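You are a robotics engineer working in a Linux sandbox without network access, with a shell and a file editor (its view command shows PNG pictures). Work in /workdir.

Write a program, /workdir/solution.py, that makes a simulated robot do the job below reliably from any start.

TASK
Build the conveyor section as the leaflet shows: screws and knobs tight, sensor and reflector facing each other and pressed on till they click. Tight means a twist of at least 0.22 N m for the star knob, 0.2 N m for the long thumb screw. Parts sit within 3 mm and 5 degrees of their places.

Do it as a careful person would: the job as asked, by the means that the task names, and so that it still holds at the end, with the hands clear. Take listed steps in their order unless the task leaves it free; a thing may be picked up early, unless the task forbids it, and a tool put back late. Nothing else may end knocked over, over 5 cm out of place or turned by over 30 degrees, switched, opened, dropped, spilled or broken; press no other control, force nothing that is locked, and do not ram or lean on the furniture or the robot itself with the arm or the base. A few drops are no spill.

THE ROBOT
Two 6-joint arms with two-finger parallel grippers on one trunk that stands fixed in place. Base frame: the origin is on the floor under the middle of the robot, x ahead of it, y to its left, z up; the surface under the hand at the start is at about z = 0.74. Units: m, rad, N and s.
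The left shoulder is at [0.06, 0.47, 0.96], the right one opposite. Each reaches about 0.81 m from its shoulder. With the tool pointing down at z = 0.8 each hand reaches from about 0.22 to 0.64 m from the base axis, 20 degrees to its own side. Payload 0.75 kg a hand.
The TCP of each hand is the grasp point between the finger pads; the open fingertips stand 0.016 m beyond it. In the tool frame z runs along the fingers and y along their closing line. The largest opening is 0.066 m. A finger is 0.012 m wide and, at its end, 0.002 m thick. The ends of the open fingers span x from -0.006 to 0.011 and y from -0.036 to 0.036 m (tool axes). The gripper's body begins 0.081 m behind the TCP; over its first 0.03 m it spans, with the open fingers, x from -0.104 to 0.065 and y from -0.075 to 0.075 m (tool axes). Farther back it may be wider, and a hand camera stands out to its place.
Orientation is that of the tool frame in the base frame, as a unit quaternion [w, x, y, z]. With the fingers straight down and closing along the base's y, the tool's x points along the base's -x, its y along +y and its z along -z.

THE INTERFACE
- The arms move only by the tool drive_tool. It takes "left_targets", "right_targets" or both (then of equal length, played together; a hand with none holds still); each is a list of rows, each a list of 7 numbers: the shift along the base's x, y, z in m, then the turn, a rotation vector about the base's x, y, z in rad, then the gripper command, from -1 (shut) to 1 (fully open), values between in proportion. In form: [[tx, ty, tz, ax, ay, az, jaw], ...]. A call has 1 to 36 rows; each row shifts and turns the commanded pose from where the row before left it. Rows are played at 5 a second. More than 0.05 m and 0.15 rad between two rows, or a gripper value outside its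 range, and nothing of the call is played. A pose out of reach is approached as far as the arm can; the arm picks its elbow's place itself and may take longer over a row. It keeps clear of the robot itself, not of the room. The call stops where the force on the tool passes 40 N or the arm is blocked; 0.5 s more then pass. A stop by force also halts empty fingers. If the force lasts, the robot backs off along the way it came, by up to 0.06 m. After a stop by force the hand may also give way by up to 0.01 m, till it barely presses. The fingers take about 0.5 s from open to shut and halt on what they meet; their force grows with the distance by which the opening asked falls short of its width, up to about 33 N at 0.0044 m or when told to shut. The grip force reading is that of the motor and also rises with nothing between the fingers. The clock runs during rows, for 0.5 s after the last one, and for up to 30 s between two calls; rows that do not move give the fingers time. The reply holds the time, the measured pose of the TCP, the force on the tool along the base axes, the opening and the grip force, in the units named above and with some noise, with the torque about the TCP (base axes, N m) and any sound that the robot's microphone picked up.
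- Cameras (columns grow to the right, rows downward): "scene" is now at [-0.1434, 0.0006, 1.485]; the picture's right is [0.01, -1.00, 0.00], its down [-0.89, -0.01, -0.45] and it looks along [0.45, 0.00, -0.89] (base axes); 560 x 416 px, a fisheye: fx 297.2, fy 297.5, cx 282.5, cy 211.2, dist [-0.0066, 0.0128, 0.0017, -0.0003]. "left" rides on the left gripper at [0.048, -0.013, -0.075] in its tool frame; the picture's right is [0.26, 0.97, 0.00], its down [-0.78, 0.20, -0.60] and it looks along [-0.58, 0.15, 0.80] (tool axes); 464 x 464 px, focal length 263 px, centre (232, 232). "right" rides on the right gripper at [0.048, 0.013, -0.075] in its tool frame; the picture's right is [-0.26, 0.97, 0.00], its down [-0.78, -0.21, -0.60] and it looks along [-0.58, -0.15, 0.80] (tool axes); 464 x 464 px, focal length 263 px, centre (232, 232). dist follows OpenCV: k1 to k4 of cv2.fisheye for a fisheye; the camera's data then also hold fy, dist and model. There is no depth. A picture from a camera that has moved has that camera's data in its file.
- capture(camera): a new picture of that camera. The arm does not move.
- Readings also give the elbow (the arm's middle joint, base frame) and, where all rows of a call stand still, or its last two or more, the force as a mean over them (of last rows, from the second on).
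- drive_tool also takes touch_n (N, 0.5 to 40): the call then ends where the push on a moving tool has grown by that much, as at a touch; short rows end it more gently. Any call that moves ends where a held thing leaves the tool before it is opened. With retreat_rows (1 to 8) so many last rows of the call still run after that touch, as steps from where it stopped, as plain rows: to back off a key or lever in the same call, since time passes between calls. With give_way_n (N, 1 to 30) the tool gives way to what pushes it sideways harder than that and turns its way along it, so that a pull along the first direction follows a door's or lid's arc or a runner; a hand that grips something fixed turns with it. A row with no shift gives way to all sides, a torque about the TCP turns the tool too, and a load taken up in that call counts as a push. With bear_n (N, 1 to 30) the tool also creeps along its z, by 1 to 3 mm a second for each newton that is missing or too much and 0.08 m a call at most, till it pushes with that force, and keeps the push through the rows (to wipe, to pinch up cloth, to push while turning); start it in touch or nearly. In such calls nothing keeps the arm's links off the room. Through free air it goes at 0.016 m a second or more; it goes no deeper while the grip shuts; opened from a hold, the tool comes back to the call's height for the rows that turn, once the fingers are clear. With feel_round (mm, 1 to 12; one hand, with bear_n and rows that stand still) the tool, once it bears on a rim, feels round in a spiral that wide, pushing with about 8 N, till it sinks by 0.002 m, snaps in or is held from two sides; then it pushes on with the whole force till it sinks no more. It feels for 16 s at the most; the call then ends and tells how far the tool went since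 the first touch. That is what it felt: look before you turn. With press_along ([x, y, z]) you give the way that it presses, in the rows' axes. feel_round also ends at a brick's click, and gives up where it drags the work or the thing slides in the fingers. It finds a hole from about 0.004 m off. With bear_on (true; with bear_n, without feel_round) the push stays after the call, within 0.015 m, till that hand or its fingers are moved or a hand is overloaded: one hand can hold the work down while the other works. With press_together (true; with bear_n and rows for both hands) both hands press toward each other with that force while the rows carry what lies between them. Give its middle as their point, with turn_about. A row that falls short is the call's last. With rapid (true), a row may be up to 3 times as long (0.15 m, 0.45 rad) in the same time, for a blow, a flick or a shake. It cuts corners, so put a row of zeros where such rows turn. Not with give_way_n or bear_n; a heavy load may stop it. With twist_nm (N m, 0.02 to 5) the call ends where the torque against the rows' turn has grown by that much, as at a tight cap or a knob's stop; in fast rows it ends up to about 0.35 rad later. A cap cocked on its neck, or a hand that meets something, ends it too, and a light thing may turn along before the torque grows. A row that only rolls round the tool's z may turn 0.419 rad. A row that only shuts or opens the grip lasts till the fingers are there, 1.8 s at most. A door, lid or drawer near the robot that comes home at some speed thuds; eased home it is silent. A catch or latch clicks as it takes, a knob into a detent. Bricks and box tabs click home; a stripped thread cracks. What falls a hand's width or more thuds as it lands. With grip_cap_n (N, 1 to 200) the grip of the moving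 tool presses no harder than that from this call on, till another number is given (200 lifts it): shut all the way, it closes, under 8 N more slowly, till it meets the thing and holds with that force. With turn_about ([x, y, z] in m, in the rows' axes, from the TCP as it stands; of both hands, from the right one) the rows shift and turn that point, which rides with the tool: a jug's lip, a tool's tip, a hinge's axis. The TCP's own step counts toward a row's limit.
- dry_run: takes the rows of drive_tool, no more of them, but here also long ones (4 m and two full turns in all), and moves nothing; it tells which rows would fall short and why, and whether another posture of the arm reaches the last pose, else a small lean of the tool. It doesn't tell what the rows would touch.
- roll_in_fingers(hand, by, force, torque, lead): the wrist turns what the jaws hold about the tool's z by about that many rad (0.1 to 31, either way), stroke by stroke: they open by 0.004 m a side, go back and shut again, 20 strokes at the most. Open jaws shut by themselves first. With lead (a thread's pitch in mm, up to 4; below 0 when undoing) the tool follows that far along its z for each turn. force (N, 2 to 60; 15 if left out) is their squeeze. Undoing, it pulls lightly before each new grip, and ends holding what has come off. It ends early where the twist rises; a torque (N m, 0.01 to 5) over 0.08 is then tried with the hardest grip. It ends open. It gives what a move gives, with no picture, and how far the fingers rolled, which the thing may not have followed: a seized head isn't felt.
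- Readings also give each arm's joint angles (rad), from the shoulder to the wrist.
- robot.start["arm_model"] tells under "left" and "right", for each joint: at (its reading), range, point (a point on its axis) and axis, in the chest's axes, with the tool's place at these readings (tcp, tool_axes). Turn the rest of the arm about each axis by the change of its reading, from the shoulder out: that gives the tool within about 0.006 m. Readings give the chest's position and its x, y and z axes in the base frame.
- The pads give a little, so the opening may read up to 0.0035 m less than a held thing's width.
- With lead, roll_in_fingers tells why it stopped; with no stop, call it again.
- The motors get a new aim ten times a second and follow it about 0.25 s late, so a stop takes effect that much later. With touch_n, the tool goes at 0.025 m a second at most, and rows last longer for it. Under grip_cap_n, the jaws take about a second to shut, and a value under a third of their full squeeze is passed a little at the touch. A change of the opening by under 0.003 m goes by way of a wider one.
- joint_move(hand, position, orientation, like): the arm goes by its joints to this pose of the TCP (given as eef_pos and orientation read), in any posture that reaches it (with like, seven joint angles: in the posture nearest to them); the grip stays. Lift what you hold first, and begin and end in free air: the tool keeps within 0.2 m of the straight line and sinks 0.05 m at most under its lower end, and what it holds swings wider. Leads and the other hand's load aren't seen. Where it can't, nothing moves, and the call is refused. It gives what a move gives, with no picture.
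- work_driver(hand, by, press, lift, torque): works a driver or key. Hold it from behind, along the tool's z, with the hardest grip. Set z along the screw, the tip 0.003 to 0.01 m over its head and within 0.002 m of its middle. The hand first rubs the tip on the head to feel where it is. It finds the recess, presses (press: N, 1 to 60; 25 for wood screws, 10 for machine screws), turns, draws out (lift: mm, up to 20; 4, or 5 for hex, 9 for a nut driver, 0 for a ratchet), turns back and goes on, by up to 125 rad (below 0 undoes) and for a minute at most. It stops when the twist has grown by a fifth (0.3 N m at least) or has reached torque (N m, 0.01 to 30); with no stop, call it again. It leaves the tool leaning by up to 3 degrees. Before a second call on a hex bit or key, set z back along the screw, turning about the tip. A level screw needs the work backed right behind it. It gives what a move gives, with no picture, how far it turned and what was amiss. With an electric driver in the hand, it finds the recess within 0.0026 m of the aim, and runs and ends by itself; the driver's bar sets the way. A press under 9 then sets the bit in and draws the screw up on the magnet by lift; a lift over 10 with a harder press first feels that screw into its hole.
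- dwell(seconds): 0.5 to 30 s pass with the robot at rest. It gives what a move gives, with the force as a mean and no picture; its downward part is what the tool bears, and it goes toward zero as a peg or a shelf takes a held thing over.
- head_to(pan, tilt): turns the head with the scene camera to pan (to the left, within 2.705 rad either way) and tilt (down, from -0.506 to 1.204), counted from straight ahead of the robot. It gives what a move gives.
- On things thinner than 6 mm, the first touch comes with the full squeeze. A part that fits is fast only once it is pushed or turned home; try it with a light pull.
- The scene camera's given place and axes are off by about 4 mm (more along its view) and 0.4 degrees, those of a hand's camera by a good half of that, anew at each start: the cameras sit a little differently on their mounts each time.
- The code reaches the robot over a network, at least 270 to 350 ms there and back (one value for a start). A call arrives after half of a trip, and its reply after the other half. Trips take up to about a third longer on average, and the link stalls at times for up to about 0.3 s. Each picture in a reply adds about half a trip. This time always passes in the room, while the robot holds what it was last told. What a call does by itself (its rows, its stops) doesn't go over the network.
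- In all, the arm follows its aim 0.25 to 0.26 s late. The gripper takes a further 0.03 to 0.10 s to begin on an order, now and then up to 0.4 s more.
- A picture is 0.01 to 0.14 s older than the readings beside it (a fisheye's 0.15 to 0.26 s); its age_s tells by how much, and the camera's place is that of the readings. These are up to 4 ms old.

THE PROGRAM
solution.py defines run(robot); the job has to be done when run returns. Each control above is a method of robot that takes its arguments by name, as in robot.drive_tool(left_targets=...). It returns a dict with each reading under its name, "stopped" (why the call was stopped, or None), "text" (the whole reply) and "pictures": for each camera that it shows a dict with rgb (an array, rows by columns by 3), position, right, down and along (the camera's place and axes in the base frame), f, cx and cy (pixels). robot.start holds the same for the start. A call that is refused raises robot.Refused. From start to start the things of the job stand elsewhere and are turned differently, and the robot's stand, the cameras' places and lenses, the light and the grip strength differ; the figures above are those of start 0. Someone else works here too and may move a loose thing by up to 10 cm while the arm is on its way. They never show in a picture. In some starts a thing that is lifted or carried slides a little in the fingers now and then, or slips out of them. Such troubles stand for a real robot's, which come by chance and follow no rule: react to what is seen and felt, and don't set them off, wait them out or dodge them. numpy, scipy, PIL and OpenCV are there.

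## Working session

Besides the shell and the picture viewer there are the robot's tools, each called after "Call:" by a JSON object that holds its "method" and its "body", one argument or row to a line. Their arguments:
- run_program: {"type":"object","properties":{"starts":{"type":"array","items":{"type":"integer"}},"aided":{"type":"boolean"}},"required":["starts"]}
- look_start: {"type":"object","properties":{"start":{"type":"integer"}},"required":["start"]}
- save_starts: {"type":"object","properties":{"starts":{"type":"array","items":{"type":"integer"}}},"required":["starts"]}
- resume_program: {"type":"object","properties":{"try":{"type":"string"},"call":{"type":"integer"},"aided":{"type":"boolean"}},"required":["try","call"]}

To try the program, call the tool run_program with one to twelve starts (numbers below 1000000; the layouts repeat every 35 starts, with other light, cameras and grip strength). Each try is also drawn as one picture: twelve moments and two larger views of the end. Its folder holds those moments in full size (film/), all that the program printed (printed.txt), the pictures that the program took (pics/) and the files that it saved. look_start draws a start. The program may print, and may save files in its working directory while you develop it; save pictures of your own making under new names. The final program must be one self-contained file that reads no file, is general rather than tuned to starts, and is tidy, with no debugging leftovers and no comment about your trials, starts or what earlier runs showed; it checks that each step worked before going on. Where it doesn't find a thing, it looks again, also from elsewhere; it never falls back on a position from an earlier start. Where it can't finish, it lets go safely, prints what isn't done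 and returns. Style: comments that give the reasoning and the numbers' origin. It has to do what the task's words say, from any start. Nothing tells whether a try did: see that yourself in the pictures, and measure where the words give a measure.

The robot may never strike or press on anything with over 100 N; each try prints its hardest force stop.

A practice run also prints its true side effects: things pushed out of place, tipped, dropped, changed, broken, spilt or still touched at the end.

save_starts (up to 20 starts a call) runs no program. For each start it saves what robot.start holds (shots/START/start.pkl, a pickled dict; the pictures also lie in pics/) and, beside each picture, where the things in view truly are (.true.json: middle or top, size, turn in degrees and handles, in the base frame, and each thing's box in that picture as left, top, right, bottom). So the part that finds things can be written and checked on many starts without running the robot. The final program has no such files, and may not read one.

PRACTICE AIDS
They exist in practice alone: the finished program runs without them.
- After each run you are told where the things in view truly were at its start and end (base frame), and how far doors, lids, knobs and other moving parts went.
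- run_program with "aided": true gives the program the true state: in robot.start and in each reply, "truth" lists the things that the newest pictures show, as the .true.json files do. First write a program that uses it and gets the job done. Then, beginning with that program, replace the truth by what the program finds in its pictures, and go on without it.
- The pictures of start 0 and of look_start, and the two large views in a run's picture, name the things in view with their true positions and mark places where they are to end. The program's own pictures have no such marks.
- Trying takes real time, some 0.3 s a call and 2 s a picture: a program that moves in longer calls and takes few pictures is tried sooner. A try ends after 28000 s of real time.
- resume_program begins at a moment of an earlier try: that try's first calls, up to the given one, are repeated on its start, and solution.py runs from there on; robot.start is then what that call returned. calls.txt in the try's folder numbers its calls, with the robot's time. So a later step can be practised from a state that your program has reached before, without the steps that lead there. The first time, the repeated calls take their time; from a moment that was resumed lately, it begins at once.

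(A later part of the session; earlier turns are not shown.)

```bash
cd /workdir && cat src/p3*.py src/p4*.py | head -470
```

```text
# ---------------------------------------------------------------- the parts
# Sizes (mm) were measured by fitting these outlines to close hand-camera pictures.

SLOTS = [-148 + 50 * k for k in range(6)]  # along the frame, whose x points to the end plate
WALL_Y, WALL_TOP, AXLE_Z = 77, 56, 45.3
GUIDE_PIN, STUD, SENSOR_PIN = -123, -23, 77
STUD_TOP, SENSOR_PIN_TOP = 88, 90
PLATE_TOP, HOLE_X, HOLE_Y = 42, 157, 36


def frame_shape():
    s = Shape(5)
    for m in (-1, 1):
        inner, outer, back = m * 65.8, m * 88, m * 80  # a wall's two faces, and the back of its slots
        s.box((-173, inner, 7.5), (173, outer, 41.3))
        s.box((-173, back, 39), (127, outer, WALL_TOP))
        s.path((173, outer, 7.5), (-173, outer, 7.5), (-173, outer, WALL_TOP), (127, outer, WALL_TOP),
               (127, outer, 41.3), (173, outer, 41.3), (173, outer, 7.5))
        s.path((127, inner, 7.5), (-173, inner, 7.5), (-173, inner, WALL_TOP), (-173, outer, WALL_TOP))
        s.path((127, inner, 41.3), (127, inner, WALL_TOP), (127, outer, WALL_TOP))
        ends = [-173] + [x + e * 7.5 for x in SLOTS for e in (-1, 1)] + [127]
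        for a, b in zip(ends[::2], ends[1::2]):
            s.path((a, inner, WALL_TOP), (b, inner, WALL_TOP))
            s.box((a, inner, 39), (b, outer, WALL_TOP))
            s.box((max(a - 2.8, -173), inner, 39), (min(b + 2.8, 127), outer, 52))
        for x in SLOTS:
            s.path((x - 7.5, back, WALL_TOP), (x + 7.5, back, WALL_TOP))
            s.path((x - 4.7, inner, 41.3), (x + 4.7, inner, 41.3))
            for e in (-1, 1):
                s.path((x + e * 7.5, back, WALL_TOP), (x + e * 7.5, inner, WALL_TOP),
                       (x + e * 4.7, inner, 52), (x + e * 4.7, inner, 41.3))
                s.path((x + e * 4.7, inner, 52), (x + e * 4.7, back, 52))
        for x, top, radius in ((GUIDE_PIN, 76.5, 3.75), (STUD, STUD_TOP, 3.6), (SENSOR_PIN, SENSOR_PIN_TOP, 3.75)):
            s.rod((x, m * WALL_Y, WALL_TOP), top - WALL_TOP - 0.8, radius)
            s.ring((x, m * WALL_Y, top - 0.5), radius - 0.3)
        s.ring((HOLE_X, m * HOLE_Y, PLATE_TOP), 4)
    for x in (-155, -23):  # cross members
        s.box((x - 12, -66, 9), (x + 12, 66, 25.5))
        for e in (-12, 12):
            for z in (9, 25.5):
                s.path((x + e, -66, z), (x + e, 66, z))
    s.box((127, -67, 9), (173, 67, PLATE_TOP))
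    s.path((127, -66, PLATE_TOP), (127, 66, PLATE_TOP))
    s.path((173, -88, PLATE_TOP), (173, 88, PLATE_TOP))
    return s


def roller_shape(half=61, radius=14, axle=3.6, end=78):
    s = Shape(3)
    s.rod((-half, 0, 0), 2 * half, radius, axis=0, rims=(0, 1))
    s.rod((-end, 0, 0), end - half, axle, axis=0, rims=(0,))
    s.rod((half, 0, 0), end - half, axle, axis=0, rims=(1,))
    return s


def rail_shape(half=146, width=11, height=22, hole=4.5, holes_only=False):
    s = Shape(4)
    if not holes_only:
        s.box((-half, -width, 0), (half, width, height), edges=True)
    for x in (-100, 0, 100):
        s.ring((x, 0, height), hole)
    return s


def stop_shape(front=-22, wall=-14, back=14, base=8, half=55.8, top=44, hole=4.3, pad=-26, low=15, high=39, side=51):
    """The end stop, with its origin under the middle between its holes and its bumper toward -x."""
    s = Shape(3)
    profile = [(front, 0), (front, top), (wall, top), (wall, base), (back, base), (back, 0)]
    s.box((front, -half, 0), (wall, half, top))
    s.box((front, -half, 0), (back, half, base))
    s.box((pad, -side, low), (front + 1, side, high))
    for m in (-1, 1):
        s.path(*[(x, m * half, z) for x, z in profile + profile[:1]])
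        s.ring((0, m * HOLE_Y, base), hole)
    for x, z in profile:
        s.path((x, -half, z), (x, half, z))
    s.path((pad, -side, high), (pad, -side, low), (pad, side, low), (pad, side, high))
    return s


def screw_shape(thread=16, neck=57, length=71, core=3.8, shank=6.9, head=12.6):
    """The thumb screw, standing on its tip."""
    s = Shape(2)
    s.rod((0, 0, 0), thread, core, rims=(0,))
    s.rod((0, 0, thread), neck - thread, shank, rims=(0,))
    s.rod((0, 0, neck), length - neck, head, rims=(0, 1))
    return s


def knob_shape(hub=8.7, under=15.4, rim=22.8, top=25, mean=16.96, lobe=2.36, face=0.88, recess=0.32):
    """The star knob, with one of its five lobes toward x. Its top face and recess are smaller stars."""
    s = Shape(3)
    s.rod((0, 0, 0), under, hub, rims=(0,))
    turn = np.linspace(0, 2 * math.pi, 51)
    star = (mean + lobe * np.cos(5 * turn))[:, None] * np.c_[np.cos(turn), np.sin(turn)]
    for outline, z in ((star, under), (star, rim), (star * face, top), (star[::2] * recess, top)):
        s.path(*[(x, y, z) for x, y in outline])
    for size, low, high in ((1, under, rim), (face, rim, top)):
        s.rod((0, 0, low), high - low, size * (mean - lobe) - 0.3, outline=False)
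        for tip in star[:50:10]:
            s.rod((*size * (tip - 6 * unit(tip)), low), high - low, size * 5.8, outline=False)
    return s


def eye_shape(lens, socket=9.9, low=(-9.9, -12, 13.9), high=(9.9, 12, 40.1), bend=1.6):
    """The light sensor or its reflector: a box with rounded edges on a socket. Its red lens or panel faces x,
    like the white arrow on its top."""
    s = Shape(2)
    s.rod((0, 0, 0), low[2] + bend, socket, rims=(0,))
    for axis, along in enumerate(np.eye(3)):
        s.box(low + bend * (1 - along), high - bend * (1 - along))
        for corner in product(*[(low[k] + bend, high[k] - bend)[:1 + (k != axis)] for k in range(3)]):
            s.rod(corner, high[axis] - low[axis] - 2 * bend, bend, axis)
    s.path(*[(x, y, high[2]) for x, y in ((8.4, 0), (-6.1, 7.3), (-6.1, -7.3), (8.4, 0))])
    if lens:
        s.rod((high[0], 0, 28.2), 2, 6.3, axis=0, rims=(0, 1))
    else:
        s.box((0, -9.65, 17.6), (11.3, 9.65, 37.6))
        s.path(*[(11.3, m * 9.65, z) for m, z in ((-1, 17.6), (1, 17.6), (1, 37.6), (-1, 37.6), (-1, 17.6))])
    return s


def block_shape():
    s = Shape(4)
    s.box((-60, -25, 0), (60, 25, 20), edges=True)
    for x in (-35, 35):
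        s.ring((x, 0, 20), 4.3)
    return s


def leaflet_shape():
    """An A3 board, with its origin in the middle of its lower edge."""
    s = Shape(10)
    s.box((0, -210, 0), (6, 210, 297))
    s.path((0, -210, 0), (0, 210, 0), (0, 210, 297), (0, -210, 297), (0, -210, 0))
    return s


FRAME = frame_shape()
PAD = np.array([3, 0, 10]) * MM  # the middle of the finger pads in the tool frame


class Kind:
    """A kind of thing: how it looks, lies and is gripped.

    rest: its pose when it lies on the table at x = y = yaw = 0.
    turns: how many like poses it has in a full turn on the table."""

    def __init__(self, name, shape, rest, turns, grasps=()):
        self.name, self.shape, self.rest, self.turns = name, shape, rest, turns
        self.lobes = range(-32, 33, 8) if turns == 5 else [0]  # turns to try where only its outline tells them apart
        self.grasps = sorted(grasps, key=lambda g: g.cost + (g.lean / 34) ** 2)  # the likeliest first

    def freedom(self, span):
        """The prior for fitting it as it lies. A screw may rest on its tip or on its shoulder."""
        rise, tilt = (1.5, 2) if self is SCREW else (0.7, 0.3)
        return spread((span / MM, span / MM, rise), (tilt, tilt, 20))

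    def rests(self, T):
        """The heights at which it may lie: a roller in its rack is 8 mm higher than one on the table."""
        if self is ROLLER and T[2, 3] < TABLE + 0.03 and abs(T[2, 0]) < 0.05:
            return [at_height(T, TABLE + z * MM) for z in (22, 14)]
        return [T]

    def lying(self, x, y, yaw):
        """Its pose on the table with its middle over x, y."""
        T = flat(0, 0, yaw) @ self.rest
        return shifted(T, np.r_[[x, y] - carry(T, self.shape.middle)[:2], 0])

    def alike(self, T):
        """Poses that come to the same as T, since the part is round or alike at both ends."""
        if self is ROLLER:
            return [S for end in spins(T, EZ, (0, 180)) for S in spins(end, EX, range(-42, 43, 6))]
        return spins(T, EZ, range(0, 360, {SCREW: 12, KNOB: 30, RAIL: 180}.get(self, 360)))


# tool: the tool's pose in the part's frame. skews: by how many degrees the open fingers may come at it askew.
Grasp = namedtuple("Grasp", "tool width cost lean skews")


def grasps(point, width, yaws=(0, 180), leans=range(-60, 43, 6), cost=0.0, skews=(0,)):
    """Grasps with this point (mm) between the pads. The tool points along the part's -z, turned by
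    each yaw and then leant about its closing line by each lean (degrees)."""
    turns = [(rot(EZ * yaw * DEG) @ DOWN @ rot(EY * lean * DEG), lean) for yaw in yaws for lean in leans]
    return [Grasp(pose(R, np.array(point) * MM - R @ PAD), width * MM, cost, lean, skews) for R, lean in turns]


ROLLER = Kind("roller", roller_shape(), at(z=14), 2,
              [g for x in (-30, 0, 30) for g in grasps((x, 0, 0), 28, cost=abs(x) / 8, skews=(0, -22, 22, -42, 42))])
RAIL = Kind("guide rail", rail_shape(), at(), 2,
            [g for x in (-30, -15, 0, 15, 30) for g in grasps((x, 0, 13), 22, cost=abs(x) / 25)])
STOP = Kind("end stop", stop_shape(), at(), 1, grasps((-20, 0, 33), 12, (90, 270), skews=(0, -20, 20, -40, 40)))
# The screw lies on its head's rim and its tip. It is gripped with the camera on the tip's side.
SCREW = Kind("thumb screw", screw_shape(), at(z=3.5, R=rot(EY * 82 * DEG)), 1,
             grasps((0, 0, 64), 25, [0], range(-106, -39, 6))
             + grasps((-2, 0, 34), 14, [0], range(-124, -63, 6), 1.5, (0, -25, 25, -45, 45)))
# The knob is gripped with its axis on the tool's, so that the wrist alone can turn it.
KNOB = Kind("star knob", knob_shape(), at(), 5, grasps((-3, 0, 19.5), 35, [0]))
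EYE_GRASPS = (grasps((0, 0, 30), 24, skews=(0, -12, 12))
              + grasps((0, 0, 34), 21, (90, 270), cost=0.3, skews=(0, -12, 12)))
SENSOR = Kind("light sensor", eye_shape(lens=True), at(), 1, EYE_GRASPS)
REFLECTOR = Kind("reflector", eye_shape(lens=False), at(), 1, EYE_GRASPS)
BASE = Kind("frame", FRAME, at(), 1)
BLOCK = Kind("wooden block", block_shape(), at(), 2)
LEAFLET = Kind("leaflet", leaflet_shape(), at(z=5, R=rot(EY * 30 * DEG)), 1)

# How many there are of each kind, and the merit (see Overview) that parts true finds from false ones.
STOCK = {RAIL: (2, 0.33), STOP: (1, 0.25), BLOCK: (1, 0.24), ROLLER: (6, 0.22),
         SENSOR: (1, 0.1), REFLECTOR: (1, 0.17), SCREW: (2, 0.22), KNOB: (2, 0.24)}


class Thing:
    """Something on the bench. seat is its pose in the frame's axes, while it rests on the frame."""

    def __init__(self, kind, T):
        self.kind, self.shape, self.name, self.T, self.seat = kind, kind.shape, kind.name, T, None
        self.doubtful = False  # it was found in an odd pose, and no grip has yet borne that out
        self.caught = self.tight = False  # of a thread

    @property
    def centre(self):
        return carry(self.T, self.shape.middle)

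# ---------------------------------------------------------------- finding things in a wide view

CELL = 0.003
GRID = np.stack(np.meshgrid(np.arange(0.18, 0.95, CELL), np.arange(-0.81, 0.81, CELL), indexing="ij"), -1)


def blur(a, sigma):
    return cv2.GaussianBlur(a.astype(np.float32), (0, 0), sigma)


def grown(mask, cells):
    return cv2.dilate(mask.astype(np.uint8), cv2.getStructuringElement(cv2.MORPH_ELLIPSE, (2 * cells + 1,) * 2)) > 0


def ramp(value, low, high):
    return np.clip((value - low) / (high - low), 0, 1)


def level(points, height):
    """Points of the plan, at a height over the table."""
    return np.concatenate([points, np.full((*points.shape[:-1], 1), TABLE + height)], -1)


@lru_cache(maxsize=None)
def footprint(kind, yaw):
    """The cells under a lying part, in a window round its middle."""
    half = round(kind.shape.size / 2 / CELL) + 8
    if yaw:
        turn = cv2.getRotationMatrix2D((half, half), yaw / DEG, 1)
        return cv2.warpAffine(footprint(kind, 0).astype(np.float32), turn, (2 * half + 1,) * 2) > 0.5
    window = np.stack(np.meshgrid(*[np.arange(-half, half + 1) * CELL] * 2, indexing="ij"), -1)
    back = inv(kind.lying(0, 0, 0))
    return kind.shape.hides(carry(back, level(window, 0).reshape(-1, 3)), carry(back, 99 * EZ), 0).reshape(2 * half + 1, -1)


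def cells_under(solids):
    cells = np.zeros(GRID.shape[:2], bool)
    for shape, T in solids:
        for corners in shape.solids:
            outline = np.round((carry(T, corners)[:, :2] - GRID[0, 0]) / CELL).astype(np.int32)
            cv2.fillConvexPoly(cells.view(np.uint8), cv2.convexHull(outline[:, ::-1].copy()), 1)
    return cells


def overlap(image, mask):
    """The mean of an image under a mask, for every place of the mask."""
    return cv2.filter2D(image.astype(np.float32), -1, mask / mask.sum(), borderType=cv2.BORDER_CONSTANT)


class Overview:
    """What stands out from the bench in a picture. The bench's colour changes smoothly with light and
    sheen, so it is followed outward from its bluest-green patches for as long as no edge is met."""

    def __init__(self, view, bench=None):
        """bench: the cells of the bench's top, if they are known already."""
        self.view = view
        r, g, b = np.moveaxis(np.log(view.rgb.astype(np.float32) + 10), -1, 0)
        colour = blur(np.stack([(r + g + b) / 3, r - g, g - b], -1), 0.6)
        soft = blur(colour, 0.9)
        slope = np.hypot(cv2.Sobel(soft, -1, 1, 0), cv2.Sobel(soft, -1, 0, 1)).max(2) / 8
        central = self.covered((np.abs(GRID - (0.55, 0)) < (0.22, 0.6)).all(2) if bench is None else bench) & (slope < 0.03)
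        if central.sum() < 200:
            central = slope <= np.median(slope)
        teal = central & (colour[..., 1] < np.percentile(colour[central][:, 1], 20) + 0.15)
        teal &= np.abs(colour[..., 2] - np.median(colour[teal][:, 2])) < 0.12
        bare = teal = ~grown(~teal, 1)
        for _ in range(12):
            small = cv2.resize(np.dstack([colour * bare[..., None], bare]), None, fx=0.5, fy=0.5,
                               interpolation=cv2.INTER_AREA)
            small = blur(small, 1.8) + 0.02 * blur(small, 6) + 1e-4 * small.mean((0, 1))
            bright, red, yellow = np.moveaxis(colour - cv2.resize(small[..., :3] / small[..., 3:], r.shape[::-1]), -1, 0)
            # Grey parts differ from the bench by 0.25 to 0.4 in log red over green; shadows darken it by up to 0.5.
            odd = np.max([red / 0.22, bright / 0.4, -bright / 0.75, np.abs(yellow) / 0.25], 0).clip(0, 1)
            smooth = (odd < 0.4) & (slope < 0.04) & (view.blind == 0)
            patches = cv2.connectedComponents(smooth.astype(np.uint8), connectivity=4)[1]
            bare = np.isin(patches, patches[teal]) & smooth
        self.bare = self.plan(bare | (odd < 0.4) & grown(bare, 2) & (bright > -0.2), 0) > 0.5
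        self.odd, self.dark = odd, ramp(bright, 0.6, -0.1)
        plain = odd * ramp(np.abs(yellow), 0.4, 0.25)
        warm = ramp(yellow, 0.1, 0.25)  # strong light washes the colours out, so these are lenient
        self.signs = {BASE: odd, LEAFLET: odd, ROLLER: plain, RAIL: plain * ramp(bright, -0.2, 0.4),
                      STOP: odd * (0.4 + 0.3 * warm + 0.3 * ramp(yellow, 0.4, 0.7)), BLOCK: odd * (0.55 + 0.45 * warm),
                      SENSOR: ramp(yellow, -0.08, -0.3), REFLECTOR: warm * ramp(red, 0.35, 0.7),
                      KNOB: plain * ramp(bright, 0.7, 0.2), SCREW: np.maximum(plain, ramp(bright, -0.3, -0.7))}
        if bench is None:
            hull = cv2.convexHull(np.argwhere(self.bare | (np.abs(GRID - (0.55, 0)) < 0.01).all(2))[:, ::-1].astype(np.int32))
            bench = ~grown(cv2.fillConvexPoly(np.zeros(self.bare.shape, np.uint8), hull, 1) == 0, 2)
        self.bench, self.on_bench = bench, self.covered(bench)
        self.open = view.blind == 0  # pixels that are not yet accounted for

    def covered(self, cells):
        """The pixels that show these cells of the table."""
        pixels = self.view.pixels(level(GRID[cells], 0))
        mask = np.zeros(self.view.blind.shape, bool)
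        mask[tuple(np.round(pixels[self.view.sees(pixels)]).astype(int).T[::-1])] = True
        return ~grown(~grown(mask, 4), 4)

    def plan(self, image, height):
        """An image of the picture's size, laid out on GRID at a height over the table."""
        pixels = self.view.pixels(level(GRID, height)).astype(np.float32)
        return cv2.remap(image.astype(np.float32), pixels, None, cv2.INTER_LINEAR)

    def silhouette(self, shape, T):
        mask = np.zeros(self.view.blind.shape, np.uint8)
        for corners in shape.solids:
            pixels = self.view.pixels(carry(T, corners)).clip(-2000, 2500)
            cv2.fillConvexPoly(mask, cv2.convexHull(np.round(pixels).astype(np.int32)), 1)
        return mask > 0

    def account_for(self, solids, margin=2):
        for shape, T in solids:
            self.open = self.open & ~grown(self.silhouette(shape, T), margin)

    def guesses(self, kind, keep, allowed):
        """The likeliest poses of a lying part: its colour fills its footprint, and the bench shows round it."""
        height = carry(kind.lying(0, 0, 0), kind.shape.middle)[2] - TABLE + 0.006 * (kind is ROLLER)
        inside, around = (self.plan(a * self.open * self.on_bench, height) for a in (self.signs[kind], self.odd))
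        best, yaws = np.zeros(inside.shape), np.zeros(inside.shape)
        for yaw in np.arange(0, math.pi, max(0.015 / kind.shape.size, 4 * DEG)) if kind.shape.size > 0.07 else [0]:
            body = footprint(kind, yaw)
            score = overlap(inside, body) * (1 - 0.7 * overlap(around, grown(body, 4 if kind is ROLLER else 6) & ~grown(body, 1)))
            yaws[score > best] = yaw
            best = np.maximum(best, score)
        best *= allowed
        while keep and best.max() > 0.12:
            k = np.unravel_index(np.argmax(best), best.shape)
            yield raised(kind.lying(*GRID[k], yaws[k]), 0.006 * (kind is ROLLER))
            best[np.linalg.norm((GRID - GRID[k]) @ rot(EZ * yaws[k])[:2, :2] / (0.02 + kind.shape.size / 6, 0.025), axis=2) < 1] = 0
            keep -= 1

    def blocked(self):
        """The cells beyond the bench or under something that is not accounted for. Shadows stand out less than that."""
        return grown(~grown(self.plan(self.odd * self.open, 0.004) < 0.85, 1), 1) | ~self.bench

    def find_large(self, kind, x, turns):
        """The frame or the leaflet, by its edges alone, anywhere near the middle of the bench."""
        starts = search(self.view, kind.shape, kind.lying(x, 0.03, 0), 0.24, np.array(turns) * DEG, 8)
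        fits = [fit(self.view, kind.shape, T, kind.freedom(0.02), reaches=(4, 2.5, 1.5, 1.5)) for T in starts]
        best = max(fits, key=lambda f: f.score * self.tint(kind, f.T), default=Fit(None))
        if kind is BASE and best.count:  # end for end it looks much the same, so that is always tried too
            turned = search(self.view, FRAME, best.T, 0.008, [math.pi], 3)
            fits = [best] + [fit(self.view, FRAME, T, kind.freedom(0.02), reaches=(4, 2.5, 1.5, 1.5)) for T in turned]
            best = max(fits, key=lambda f: f.score)
        return best

    def find(self, kind, keep, allowed):
        """Edge fits of a lying part round the likeliest places."""
        step = min(0.008 / kind.shape.size, 12 * DEG)
        if kind.shape.size < 0.1:
            span, turns = 0.3 * kind.shape.size, np.arange(0, 2 * math.pi / kind.turns, step)
        else:
            span, turns = 0.015, [k * step + half for k in range(-3, 4) for half in (0, math.pi)[:3 - kind.turns]]
        for guess in self.guesses(kind, keep, allowed):
            yield max((fit(self.view, kind.shape, T, kind.freedom(span), reaches=(4, 2.5, 1.5, 1.5))
                       for rest in kind.rests(guess) for T in search(self.view, kind.shape, rest, span, turns, 4)),
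                      key=lambda f: f.score, default=Fit(guess))

    def tint(self, kind, T):
        """How much of a part's silhouette has its colour and is not yet accounted for.
        A part may overhang the bench, but the floor there tells less."""
        mask = self.silhouette(kind.shape, T) & (self.view.blind == 0)
        return float((self.signs[kind] * self.open * (0.5 + 0.5 * self.on_bench))[mask].mean()) if mask.any() else 0.0

    def marks(self, kind):
        """Where the picture has a part's colour, whatever it lies on. Known things of that colour count little."""
        marks = self.signs[kind] * (self.dark if kind in (KNOB, SCREW) else 1)
        return marks * np.where(self.open, 1, 0.6 if kind in (KNOB, SCREW, STOP) else 1)

    def marked(self, kind, T):
        mask = self.silhouette(kind.shape, T) & (self.view.blind == 0)
        return self.signs[kind][mask].mean() if mask.any() else 0.5

    def merit(self, kind, found):
        """How well a fit stands for a part that is seen whole: its edges match, it has the colour, and the bench
        shows beyond both its ends. (An outline also fits on a piece of something longer, but then that goes on.)"""
        mask = self.silhouette(kind.shape, found.T)
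        if not found.count or self.view.sees(self.view.pixels(carry(found.T, kind.shape.skin))).mean() < 0.97:
            return 0.0
        unseen = self.view.blind > 0
        ring = grown(mask, 6) & ~grown(mask, 2) & (self.open & self.on_bench | unseen)
        body = np.argwhere(mask)
        lengthwise = np.linalg.eigh(np.cov(body.T))[1][:, 1]
        along, odd = np.argwhere(ring) @ lengthwise, np.maximum(self.odd, unseen)[ring]
        ends = along < (body @ lengthwise).min() + 1, along > (body @ lengthwise).max() - 1
        return found.score * self.tint(kind, found.T) * (1 - max(odd[end].sum() / (end.sum() + 3) for end in ends))


def cube(reach_mm, step_mm):
    return np.array(list(product(np.arange(-reach_mm, reach_mm + 0.1, step_mm) * MM, repeat=3)))


def find_anyhow(sights, kind, spot):
    """Finds a part that may lie any way up, and on or against other things, in several pictures of one spot.
    Long parts are sought by their edges, and all but the longest also where their colour shows in all the pictures."""
    views, shape, groups = [sight.view for sight in sights], kind.shape, []
    solids = views[0].screens
    for view in views:
        view.mute_known()

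    def in_room(points):
        return np.all([other.distance(carry(inv(T), points)) > 0 for other, T in solids], 0) & (points[:, 2] > TABLE)

    if shape.size > 0.07:
        for view, height in zip(views, (0.025, 0.003, 0.05)):
            lying = raised(kind.lying(*spot[:2], 0), height)
            for T in search(view, shape, lying, 0.12, np.arange(0, 2 * math.pi / kind.turns, 0.008 / shape.size), 4):
                middle, axis = carry(T, shape.middle), T[:3, np.argmax(np.ptp(shape.bounds, axis=0))]
                ray = unit(middle - view.T[:3, 3])
                slides = np.array([(a * ray + b * axis) * MM for a in range(-45, 46, 3) for b in range(-16, 17, 4)])
                tilts = [swivelled(T, middle, unit(np.cross(EZ, axis)) * tilt * DEG) for tilt in range(-36, 37, 3)]
                groups.append(best_slides(views, shape, tilts, slides, 2))
    if kind not in (ROLLER, RAIL):
        cells = cube(140, 4)
        cells = cells[(cells[:, 2] > 0.006) & (cells[:, 2] < 0.11)] + (*spot[:2], TABLE)
        odds = np.ones(len(cells))
        for sight in sights:
            pixels = sight.view.pixels(cells)
            seen = sight.view.sees(pixels)
            i = np.round(pixels).astype(int) * seen[:, None]
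            odds *= np.where(seen, blur(sight.marks(kind), 5)[i[:, 1], i[:, 0]], 0.3)
        odds *= in_room(cells)
        ups = [unit(up) for up in product((-1, 0, 1), repeat=3) if any(up)]
        turns = [rot(EZ * yaw * DEG) @ Rotation.align_vectors([EZ], [up])[0].as_matrix() for up in ups
                 for yaw in range(0, 360, 10 if kind is STOP else 20)]
        for _ in range(3):
            centre = cells[np.argmax(odds)]
            odds[np.linalg.norm(cells - centre, axis=1) < 0.6 * shape.size] = 0
            poses = [pose(R, centre - R @ shape.middle) for R in turns]
            groups.append(best_slides(views, shape, poses, cube(12, 4) * (1 + 0.6 * (shape.size > 0.07)), 8))
    fits = []
    for poses in groups:
        for step in np.array([0.012, 0.008, 0.005]) / shape.size:
            turned = [swivelled(T, carry(T, shape.middle), m * axis * step) for T in poses for axis in np.eye(3) for m in (-1, 1)]
            poses = best_slides(views, shape, poses + turned, cube(4, 2), min(len(poses), 4))
        fits += [fit(views, shape, T, spread(5, 10), reaches=(4, 3, 2, 1.5, 1.5)) for T in poses]
    for found in fits:
        inside = carry(found.T, shape.middle + 0.7 * (shape.skin - shape.middle))
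        found.score *= ramp(in_room(inside).mean(), 0.7, 0.95) * ramp(found.count / shape.count, 0.4, 1.4)
        found.score *= 0.5 + 0.5 * np.mean([sight.marked(kind, found.T) for sight in sights])
    return max(fits, key=lambda f: f.score, default=Fit(None))
```

```bash
cd /workdir && cat src/p5*.py; cat dev/dbg.py dev/modes.py dev/resume.py dev/ed.py
```

```text
# ---------------------------------------------------------------- the arms

OPEN = 0.066
PLANAR = [0, 1, 5]  # the parts of a nudge that keep a thing flat on the table
UNEXPLAINED = np.linalg.inv(spread(0.4, (0.25, 0.25, 0.1)))  # what is left of a frame sighting after calibration


class Trouble(Exception):
    """A step has failed; its caller tries again or reports it."""


def finger_lines(width):
    """The straight edges of both fingers in the tool frame, fitted to hand-camera pictures at six openings."""
    s = Shape(3)
    for m in (-1, 1):
        y = width / MM / 2 + 0.12
        s.path((8.3, m * y, 15.9), (-1.9, m * y, 15.9), (-25.3, m * (y + 6.4), -50))
        s.path((8.3, m * (y + 1), 15.9), (15.25, m * (y + 17.5), -20))
    return s


def finger_solids(width):
    """Corner points (tool frame) of each finger's wedge and of the block that carries it."""
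    wedge = [(8.3, 0, 15.9), (-1.9, 0, 15.9), (8.3, 1, 15.9), (-30, 7.7, -63), (21, 31, -50), (21, 5, -50), (-30, 40, -63)]
    block = [(x, y, z) for y in (6, 48) for x, z in ((20, -41), (28, -47), (33, -54), (33, -60), (20, -66), (-12, -70))]
    return [(np.array(corners) * MM + (0, width / 2, 0)) * (1, m, 1) for m in (-1, 1) for corners in (wedge, block)]


class Arm:
    """One arm. Its joints read a few degrees off, sag and stick; this class takes and gives true poses."""

    def __init__(self, rig, side):
        self.rig, self.side = rig, side
        self.offset = np.zeros(6)  # true joint angles less their readings
        m = SIGN[side]
        self.told_shoulder = np.array([0.06, 0.47 * m, 0.96])
        self.shoulder = self.told_shoulder.copy()  # where it must be for the true joint angles to fit
        self.told_mount = at(47.7, -12.67 * m, -75.25, rot(EZ * (90 - 14.866 * m) * DEG) @ rot(EX * -36.664 * DEG))
        self.mount = self.told_mount  # the camera's true pose in the tool frame
        self.mount_score = 0.4
        self.aim = self.told_joints()  # the joint angles that the commanded pose stands for
        self.jaw = 1.0
        self.thing = None  # the part that it holds
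        self.held = self.gripped = None  # that part's pose in the tool frame: as last seen, and as first gripped
        self.origin = None  # where it was taken from
        self.grip_width = 0.0
        self.keenness = 0.6  # the score that a true fit reaches with this camera in this light
        self.trim = np.zeros((6, 2))  # per joint: corrections to the modelled sag and friction
        self.trim_spread = np.tile(np.diag([4e-3, 2e-3]) ** 2, (6, 1, 1))

    # -- what is read

    def reading(self, name):
        return np.array(self.rig.last[f"{self.side}_{name}"], float)

    def told_joints(self):
        """Joint readings, sharpened with the TCP reading, which has one more decimal."""
        m = -SIGN[self.side]
        q = self.reading("joint angles")[[0, 1, 3, 4, 5, 6]] * (m, 1, 1, m, 1, m)
        T, J = forward(self.told_shoulder, q)
        w, x, y, z = self.reading("orientation")
        told = pose(Rotation.from_quat([x, y, z, w]).as_matrix(), self.reading("eef_pos"))
        scale = np.repeat([1 / 5e-5, 1 / 6e-4], 3)
        A = np.vstack([J * scale[:, None], np.eye(6) / 4e-4])
        return q + np.linalg.lstsq(A, np.r_[gap(told, T) * scale, np.zeros(6)], rcond=None)[0]

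    def joints(self):
        return self.told_joints() + self.offset

    def tool(self):
        return forward(self.shoulder, self.joints())[0]

    def stretch(self, T):
        """Distance from shoulder to wrist; the straight arm has 0.606 m."""
        return norm(T[:3, 3] - HAND * T[:3, 2] - self.shoulder)

    def azimuth(self, point):
        return math.atan2(point[1] - self.shoulder[1], point[0] - self.shoulder[0])

    def width(self):
        return float(self.reading("gripper_width"))

    def look(self):
        view = View(self.rig.call("capture", camera=self.side)["pictures"][self.side])
        view.told_joints = inverse(self.told_shoulder, view.T @ inv(self.told_mount))
        view.side, view.width = self.side, self.width()
        self.place_view(view)
        for solid in finger_solids(view.width):
            corners = view.pixels(carry(view.tool, solid)).clip(-2000, 2500)
            cv2.fillConvexPoly(view.blind, cv2.convexHull(corners.astype(np.int32)), 1)
        view.blind = cv2.dilate(view.blind, np.ones((7, 7), np.uint8))
        return view

    def place_view(self, view):
        view.tool = forward(self.shoulder, view.told_joints + self.offset)[0]
        view.T = view.tool @ self.mount

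    def find_mount(self, view):
        """Finds how the camera sits on the hand from where the fingers appear in its picture."""
        lines, blind = finger_lines(view.width), view.blind
        view.blind, view.T = np.zeros_like(blind), self.told_mount
        grid = np.arange(-8.25, 8.3, 0.75) * MM  # it sits up to 6 mm from its given place
        slides = np.array([(x, y, z) for x in grid for y in grid for z in grid[::2]])
        scores = view.agreement(lines.points + slides[:, None], lines.tangents)
        eye = self.told_mount[:3, 3]
        lines.points = lines.points - eye  # so that the fit turns about the camera
        for _ in range(5):
            slide = slides[np.argmax(scores)]
            scores[np.linalg.norm(slides - slide, axis=1) < 2.5 * MM] = -1
            found = fit(view, lines, pose(p=eye + slide), spread(2.5, 0.2), pose(p=eye), (5, 3, 2, 1.5, 1.0, 1.0))
            if found.score > self.mount_score:
                self.mount, self.mount_score = inv(found.T @ pose(p=-eye)) @ self.told_mount, found.score
        say("   mount", self.side, "%.2f" % self.mount_score, mmdeg(gap(self.mount, self.told_mount)))
        view.blind = blind
        self.place_view(view)

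    # -- moving

    def lag(self, q, way):
        """How far the aim must lie beyond q for the joints to get there going this way (-1 to 1 each).
        Sag and friction are from slow to-and-fro moves at three reaches."""
        T = forward(self.shoulder, q)[0]
        out = norm((T[:3, 3] - 0.12 * T[:3, 2] - self.shoulder)[:2])
        sag = np.array([0, -0.041 * out, -0.0085, 0, 0, 0])
        friction = np.array([0.002 + 0.007 * out, 0.029 * out, 0.0085, 0.0015, 0.001, 0.0035])
        return sag + self.trim[:, 0] + way * (friction + self.trim[:, 1])

    def aim_for(self, q, way):
        """The joint angles to command for true angles q. An aim past a joint's range would stop every move."""
        return np.clip(q - self.offset + self.lag(q, way), JOINT_LOW + 0.01, JOINT_HIGH - 0.01)

    def learn_lag(self, before, way):
        """A Kalman step on the trims from where the joints came to rest in free air."""
        q = self.told_joints()
        way = np.where(np.abs(q - before) > 0.002, np.where(np.abs(way) == 1, way, np.sign(q - before)), way)
        surprise = self.aim - q - self.lag(q + self.offset, way)
        self.trim_spread += np.diag([0.7e-3, 0.2e-3]) ** 2
        for j in np.flatnonzero(np.abs(way) == 1):
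            h = np.array([1, way[j]])
            gain = self.trim_spread[j] @ h / (h @ self.trim_spread[j] @ h + 0.003 ** 2)
            self.trim[j] += gain * np.clip(surprise[j], -0.02, 0.02)
            self.trim_spread[j] -= np.outer(gain, h @ self.trim_spread[j])

    def reset_aim(self):
        """Takes the load off the arm and makes the commanded pose known again, by a joint move to where it is."""
        q = self.joints()
        aim = self.aim_for(q, 0)
        T = forward(self.told_shoulder, aim)[0]
        x, y, z, w = Rotation.from_matrix(T[:3, :3]).as_quat()
        m = -SIGN[self.side]
        try:
            self.rig.call("joint_move", hand=self.side, position=T[:3, 3].tolist(), orientation=[w, x, y, z],
                          like=np.insert(aim * (m, 1, 1, m, 1, m), 2, 0).tolist())
            self.aim = aim
        except Trouble:  # close to the robot's own body only rows are allowed
            self.follow([q], free=False)

    def rows(self, path):
        """Rows that lead through these true joint angles, with sag and friction allowed for."""
        rows, last, way = [], self.joints(), np.zeros(6)
        for q in path:
            # A joint that need not move is aimed at the middle of its friction, where it stays put.
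            moving = np.abs(q - last) > 0.0012
            way = np.where(moving, np.sign(q - last), way)
            last = np.where(moving, q, last)
            aim = self.aim_for(q, way)
            step = gap(forward(self.told_shoulder, aim)[0], forward(self.told_shoulder, self.aim)[0])
            count = math.ceil(max(norm(step[:3]) / 0.049, norm(step[3:]) / 0.147, 1))
            rows += [[*(step / count).tolist(), self.jaw]] * count
            self.aim = aim
        return rows, way

    def play(self, rows, **options):
        """Plays rows and tells why they were stopped, if they were."""
        for k in range(0, len(rows), 36):
            reply = self.rig.call("drive_tool", **{self.side + "_targets": rows[k:k + 36]}, **options)
            stopped = reply["stopped"] or ("out of reach" if "out of reach" in reply["text"] else None)
            if stopped:
                self.aim = self.told_joints()
                if self.thing and "left the tool" in stopped:
                    raise Trouble(f"the {self.thing.name} slipped out of the fingers")
                return stopped
        return None

    def follow(self, path, free=True, **options):
        before = self.told_joints()
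        rows, way = self.rows(path)
        stopped = self.play(rows, **options)
        if free and not stopped:
            self.learn_lag(before, way)
        return stopped

    def line(self, start, goal, speed):
        """Joint angles along a straight line of the tool, easing in and out."""
        d = gap(goal, start)
        count = math.ceil(max(norm(d[:3]) / (speed * 0.2), norm(d[3:]) / 0.1, 1))
        return [inverse(self.shoulder, nudged(start, d * s)) for s in ease(count)]

    def move(self, goal, speed=0.12, **options):
        return self.follow(self.line(self.tool(), goal, speed), **options)

    def settle(self, goal, within=0.8 * MM, tries=4):
        """Corrects a short way until the TCP reads close to the goal."""
        for _ in range(tries):
            error = gap(goal, self.tool())
            if norm(error[:3]) < within and norm(error[3:]) < 0.5 * DEG:
                break
            self.move(goal)

    def route(self, goal, step):
        """Tool poses from here to the goal along a straight line of the joints (so within their ranges), at an
        evenly changing height. Every second one is the end of a row."""
        start = self.tool()
        a, b = (inverse(self.shoulder, T) for T in (start, goal))
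        shares = np.r_[0, ease(math.ceil(max(norm(gap(goal, start)[:3]) / step, np.abs(b - a).max() / 0.125, 1)))]
        shares = np.interp(np.arange(0, len(shares) - 0.9, 0.5), np.arange(len(shares)), shares)
        poses = [forward(self.shoulder, a + (b - a) * s)[0] for s in shares]
        return [at_height(T, start[2, 3] * (1 - s) + goal[2, 3] * s) for T, s in zip(poses, shares)]

    def set_jaws(self, width):
        """The opening that the fingers take during the next rows."""
        self.jaw = float(np.clip(2 * width / OPEN - 1, -1, 1))

    def grip(self, width):
        self.set_jaws(width)
        self.play([[0] * 6 + [self.jaw]])
        return self.width()

    def holds(self):
        """A grip that has gone slack is given a moment, to see whether the fingers close on the part again."""
        if self.thing and self.reading("finger_force") < 8:
            self.rig.call("dwell", seconds=1.0)
        return self.thing is not None and self.width() > self.grip_width - 0.005

    def roll(self, to, step=0.42, **options):
        """Turns the last joint alone to this angle."""
        turn = self.aim_for(np.r_[self.joints()[:5], to], 0)[5] - self.aim[5]
        count = max(1, math.ceil(abs(turn) / step))
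        axis = forward(self.told_shoulder, self.aim)[0][:3, 2]
        self.aim = self.aim + np.eye(6)[5] * turn
        return self.play([[0, 0, 0, *(axis * turn / count).tolist(), self.jaw]] * count, rapid=step > 0.147, **options)

    def twist(self):
        """The torque against a forward roll, less the wrist's own friction (it reads 0.07 N m when turning freely)."""
        return float(-self.reading("ft_torque") @ self.tool()[:3, 2]) - 0.07

    def bear_round(self, wanted):
        """Rolls on in small steps until the wanted twist is borne, and gives the highest twist. Sliding fingers
        bite best where a knob's lobes spread them, which comes round every 0.63 rad, but they also walk off sideways."""
        self.reset_aim()
        start, gripped, highest = self.joints()[5], self.tool(), 0.0
        for turn in np.arange(0.03, 0.7, 0.035):
            self.roll(start + turn, 0.12)
            highest = max(highest, self.twist())
            say("     bear %.3f %.2f" % (self.joints()[5] - start, self.twist()), mmdeg(gap(self.tool(), gripped))[:2])
            if highest >= wanted or norm(gap(self.tool(), gripped)[:2]) > 3 * MM:
                break
        return highest

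    def tug(self):
        """A light pull upward; tells whether the held part comes along. One that is fast gives by 2 mm at most."""
        self.reset_aim()
        low = self.tool()
        for up in (3, 5.5, 8):  # in steps, so that a loose screw stays in its hole
            self.follow([inverse(self.shoulder, raised(low, up * MM))] * 2, free=False)
            if comes := gap(self.tool(), low)[2] > 3.3 * MM:
                break
        say("   tug %.1f" % (gap(self.tool(), low)[2] / MM), up, self.reading("wrist_force"))
        self.reset_aim()
        return comes


def ease(count):
    """Shares of a move at the end of each row: full rows in the middle, shorter ones at both ends."""
    steps = np.ones(count) if count < 3 else np.r_[0.5, np.ones(count - 1), 0.4, 0.1]
    return np.cumsum(steps) / steps.sum()


class Rig:
    """Both arms, and a least-squares estimate of their errors from all sightings of the frame.
    Each arm has nine unknowns (six joint offsets and its shoulder's place); the frame has three
    for each spell in which it stood still."""

    def __init__(self, robot):
        self.robot, self.last = robot, robot.start
        self.arms = {side: Arm(self, side) for side in SIGN}
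        self.spells, self.sightings = [], []
        self.doubt = None
        self.heard = ""  # all sounds since this was last cleared

    def call(self, name, **arguments):
        try:
            reply = getattr(self.robot, name)(**arguments)
        except self.robot.Refused as refusal:
            raise Trouble(f"a move was refused ({refusal})") from None
        self.last = {**self.last, **reply}
        self.heard += f" {reply.get('heard') or ''}"
        return reply

    @property
    def frame(self):
        return self.spells[-1]["pose"]

    def frame_moved(self, shift, turn, to=None):
        """Begins a new spell: the frame is now within these deviations of the given pose, or of its last."""
        self.spells.append(dict(pose=self.frame if to is None else to, expected=to,
                                weight=np.diag(np.array([shift, shift, turn]) ** -2)))
        self.solve()

    def effects(self, arm, told_joints, spell):
        """The camera's pose, and how the unknowns nudge the frame as seen by it against its estimate."""
        tool, J = forward(arm.shoulder, told_joints + arm.offset)
        lever = np.eye(6)
        lever[:3, 3:] = np.cross(np.eye(3), self.spells[spell]["pose"][:3, 3] - tool[:3, 3]).T
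        H, k = np.zeros((6, 18 + 3 * len(self.spells))), 9 * (arm.side == "right")
        H[:, k:k + 9] = np.c_[lever @ J, np.eye(6, 3)]
        H[PLANAR, 18 + 3 * spell + np.arange(3)] = -1
        return tool @ arm.mount, H

    def frame_prior(self, view):
        H = self.effects(self.arms[view.side], view.told_joints, len(self.spells) - 1)[1]
        return np.linalg.inv(H @ self.doubt @ H.T + UNEXPLAINED)

    def absorb(self, view, found):
        weight = found.sureness @ np.linalg.inv(np.eye(6) + UNEXPLAINED @ found.sureness)
        self.sightings.append((self.arms[view.side], view.told_joints, len(self.spells) - 1,
                               inv(view.T) @ found.T, weight))
        self.solve()
        self.arms[view.side].place_view(view)

    def solve(self):
        unknowns = np.eye(18 + 3 * len(self.spells))
        for _ in range(4):
            terms = []  # (residual, its derivative by the unknowns, weight)
            for k, arm in zip((0, 9), self.arms.values()):
                # Seen in practice: the wrist joints read off by degrees, the others by under one,
                # and in front of the shoulder the TCP still lies within a few millimetres of its reading.
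                terms.append((arm.offset, unknowns[k:k + 6], np.diag((np.array([1, 0.6, 0.7, 3, 3, 3]) * DEG) ** -2)))
                ahead = pose(DOWN, (0.45, arm.told_shoulder[1], 0.8))
                T, J = forward(arm.shoulder, inverse(arm.told_shoulder, ahead) + arm.offset)
                terms.append((gap(T, ahead)[:3], np.c_[J[:3], np.eye(3)] @ unknowns[k:k + 9], np.eye(3) / 0.005 ** 2))
            for k, spell in enumerate(self.spells):
                H, expected = unknowns[18 + 3 * k:21 + 3 * k], spell["expected"]
                if expected is None:
                    H, expected = H - unknowns[15 + 3 * k:18 + 3 * k], self.spells[k - 1]["pose"]
                terms.append((gap(spell["pose"], expected)[PLANAR], H, spell["weight"]))
            for arm, told_joints, k, seen, weight in self.sightings:
                camera, H = self.effects(arm, told_joints, k)
                terms.append((gap(camera @ seen, self.spells[k]["pose"]), H, weight))
            self.doubt = np.linalg.inv(sum(H.T @ W @ H for _, H, W in terms))
            step = -self.doubt @ sum(H.T @ W @ r for r, H, W in terms)
            for k, arm in zip((0, 9), self.arms.values()):
                arm.offset, arm.shoulder = arm.offset + step[k:k + 6], arm.shoulder + step[k + 6:k + 9]
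            for spell, (x, y, turn) in zip(self.spells, step[18:].reshape(-1, 3)):
                spell["pose"] = nudged(spell["pose"], np.array([x, y, 0, 0, 0, turn]))
            if np.abs(step).max() < 2e-4:
                break


# ======== development only
import pickle, os, time
np.set_printoptions(precision=2, suppress=True, linewidth=170)
LOGF=open('log.txt','w') if os.getcwd()!='/workdir' else None
def say(*a):
    s=' '.join(str(x) for x in a)
    if LOGF: LOGF.write(s+'\n'); LOGF.flush()
    else: print(s)
def mmdeg(d): return np.round(np.r_[d[:3]*1000,np.degrees(d[3:])],1)
def draw(view,items,sc=2,blind=True):
    im=cv2.resize(np.ascontiguousarray(view.rgb[...,::-1]),None,fx=sc,fy=sc,interpolation=cv2.INTER_CUBIC)
    if blind:
        cs,_=cv2.findContours(cv2.resize(view.blind,None,fx=sc,fy=sc,interpolation=cv2.INTER_NEAREST),cv2.RETR_LIST,cv2.CHAIN_APPROX_SIMPLE); cv2.drawContours(im,cs,-1,(255,0,255),1)
    for (shape,T),col in zip(items,[(0,0,255),(0,255,0),(255,128,0),(0,255,255)]*9):
        for p in view.pixels(view.edges(shape,T)[0]): cv2.circle(im,tuple(np.round((p+0.5)*sc-0.5).astype(int).tolist()),1,col,-1)
    return im
def truth(rd,name): return [t for t in rd['truth'] if t['name']==name]
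def keep(view,**kw):
    d=dict(rgb=view.rgb,T=view.T.copy(),focal=view.focal,centre=view.centre,fisheye=view.fisheye,blind=view.blind.copy(),**{k:getattr(view,k) for k in ('told_joints','side','width','tool') if hasattr(view,k)}); d.update(kw); return d
def unkeep(d):
    T=d['T']; v=View(dict(rgb=d['rgb'],f=d['focal'][0],fy=d['focal'][1],cx=d['centre'][0]+.5,cy=d['centre'][1]+.5,dist=d['fisheye'],right=T[:3,0],down=T[:3,1],along=T[:3,2],position=T[:3,3]))
    v.blind=d['blind'].copy()
    for k in ('told_joints','side','width','tool'):
        if k in d: setattr(v,k,d[k])
    return v
SAVE=[]; NPIC=[0]
def note(self,what,view,found,thing):
    ref=self.frame if thing is None else thing.T; shape=FRAME if thing is None else thing.shape; NPIC[0]+=1
    say('%6.1f'%self.last['t'],'p%d'%NPIC[0],what,getattr(view,'side','scene'),'score %.2f n %d'%(found.score,found.count),None if found.T is None else mmdeg(gap(found.T,ref)))
    if LOGF:
        os.makedirs('v',exist_ok=True)
        cv2.imwrite('v/%03d.jpg'%NPIC[0],draw(view,[(shape,ref if found.T is None else found.T)]),[1,88])
        pickle.dump(keep(view,what=what,found=found.T,ref=ref,rgb=cv2.imencode('.png',view.rgb)[1],blind=cv2.imencode('.png',view.blind)[1],screens=[(SHAPES.index(s),T) for s,T in view.screens]),open('v/%03d.pkl'%NPIC[0],'wb'))
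Rig.note=note
KINDS=[v for v in list(globals().values()) if isinstance(v,Kind)]; SHAPES=[FRAME]+[k.shape for k in KINDS]
def loadv(f):
    d=pickle.load(open(f,'rb')); d['rgb']=cv2.imdecode(d['rgb'],-1); d['blind']=cv2.imdecode(d['blind'],-1); v=unkeep(d); v.screens=[(SHAPES[i],T) for i,T in d['screens']]; return v,d
class Counted:
    def __init__(s,robot,n=0): s.r=robot; s.n=n; s.start=robot.start; s.Refused=robot.Refused
    def __getattr__(s,name):
        def f(**kw):
            s.n+=1
            o=getattr(s.r,name)(**kw)
            if name!='capture':
                with open('replies.txt','a') as g: g.write('#%d %s %s\n%s\n'%(s.n,name,{k:(v if 'targets' not in k else len(v)) for k,v in kw.items()},o['text']))
            return o
        return f
class Pk(pickle.Pickler):
    def persistent_id(s,o):
        if isinstance(o,Counted): return ('robot',0)
        if isinstance(o,Kind): return ('kind',o.name)
        if isinstance(o,Shape) and any(o is x for x in SHAPES): return ('shape',[k.name for k in KINDS if k.shape is o][0] if o is not FRAME else 'frame')
        if isinstance(o,type) and o.__name__ in globals() and globals()[o.__name__] is o and o.__module__ not in('builtins',) and 'scipy' not in o.__module__ and 'functools' not in o.__module__: return ('class',o.__name__)
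def checkpoint(job,tag=''):
    n=job.rig.robot.n
    with open('ck%d.pkl'%n,'wb') as f: Pk(f).dump(job)
    say('== checkpoint',n,tag,'t=%.0f'%job.rig.last['t'])
def restore(path,robot):
    class Up(pickle.Unpickler):
        def persistent_load(s,p):
            K={k.name:k for k in KINDS}
            return robot if p[0]=='robot' else K[p[1]] if p[0]=='kind' else globals()[p[1]] if p[0]=='class' else FRAME if p[1]=='frame' else K[p[1]].shape
    return Up(open(path,'rb')).load()
NAMES={'short steel roller':ROLLER,'guide rail':RAIL,'end stop':STOP,'long thumb screw':SCREW,'star knob':KNOB,'light sensor':SENSOR,'reflector':REFLECTOR}
def truth_things(tr):
    out=[]
    for t in tr:
        if t['name'] in NAMES:
            k=NAMES[t['name']]; T=k.lying(*t['centre'][:2],t['yaw']*DEG)
            if k is ROLLER: T[2,3]=t['centre'][2]
            out.append(Thing(k,T))
    return out
START=int(os.getcwd().rpartition('start')[2]) if 'start' in os.getcwd() else -1
exec(MODES)
_lp=leaflet_places
def leaflet_places(far): return [p for p in _lp(far) if p.kind not in SKIP]
_ck=checkpoint
def checkpoint(job,tag=''):
    _ck(job,tag)
    if job.rig.last['t']>TMAX: raise SystemExit
_run=run
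def run(robot):
    try: _run(robot)
    except SystemExit: print('time is up')
_ck2=checkpoint
def checkpoint(job,tag=''):
    _ck2(job,tag)
    if globals().get('LAST') and LAST in tag: raise SystemExit
exec(MODES)
Thing.caught=Thing.tight=False
def run(robot):
    path=CK; n=int(path.rpartition('ck')[2][:-4])
    job=restore(path,Counted(robot,n))
    for name,t in job.fitted.items():
        if name in getattr(job,'tight',()): t.caught=t.tight=True
    try: job.work()
    except SystemExit: print('stopped')
def sub(f,a,b,n=1):
    f='/workdir/src/'+f; s=open(f).read(); assert s.count(a)>=1,(f,a); open(f,'w').write(s.replace(a,b) if n==0 else s.replace(a,b,n))
def between(f,a,b,new):
    f='/workdir/src/'+f; s=open(f).read(); i=s.index(a); j=s.index(b,i+1) if b else len(s); open(f,'w').write(s[:i]+new+s[j:])
```

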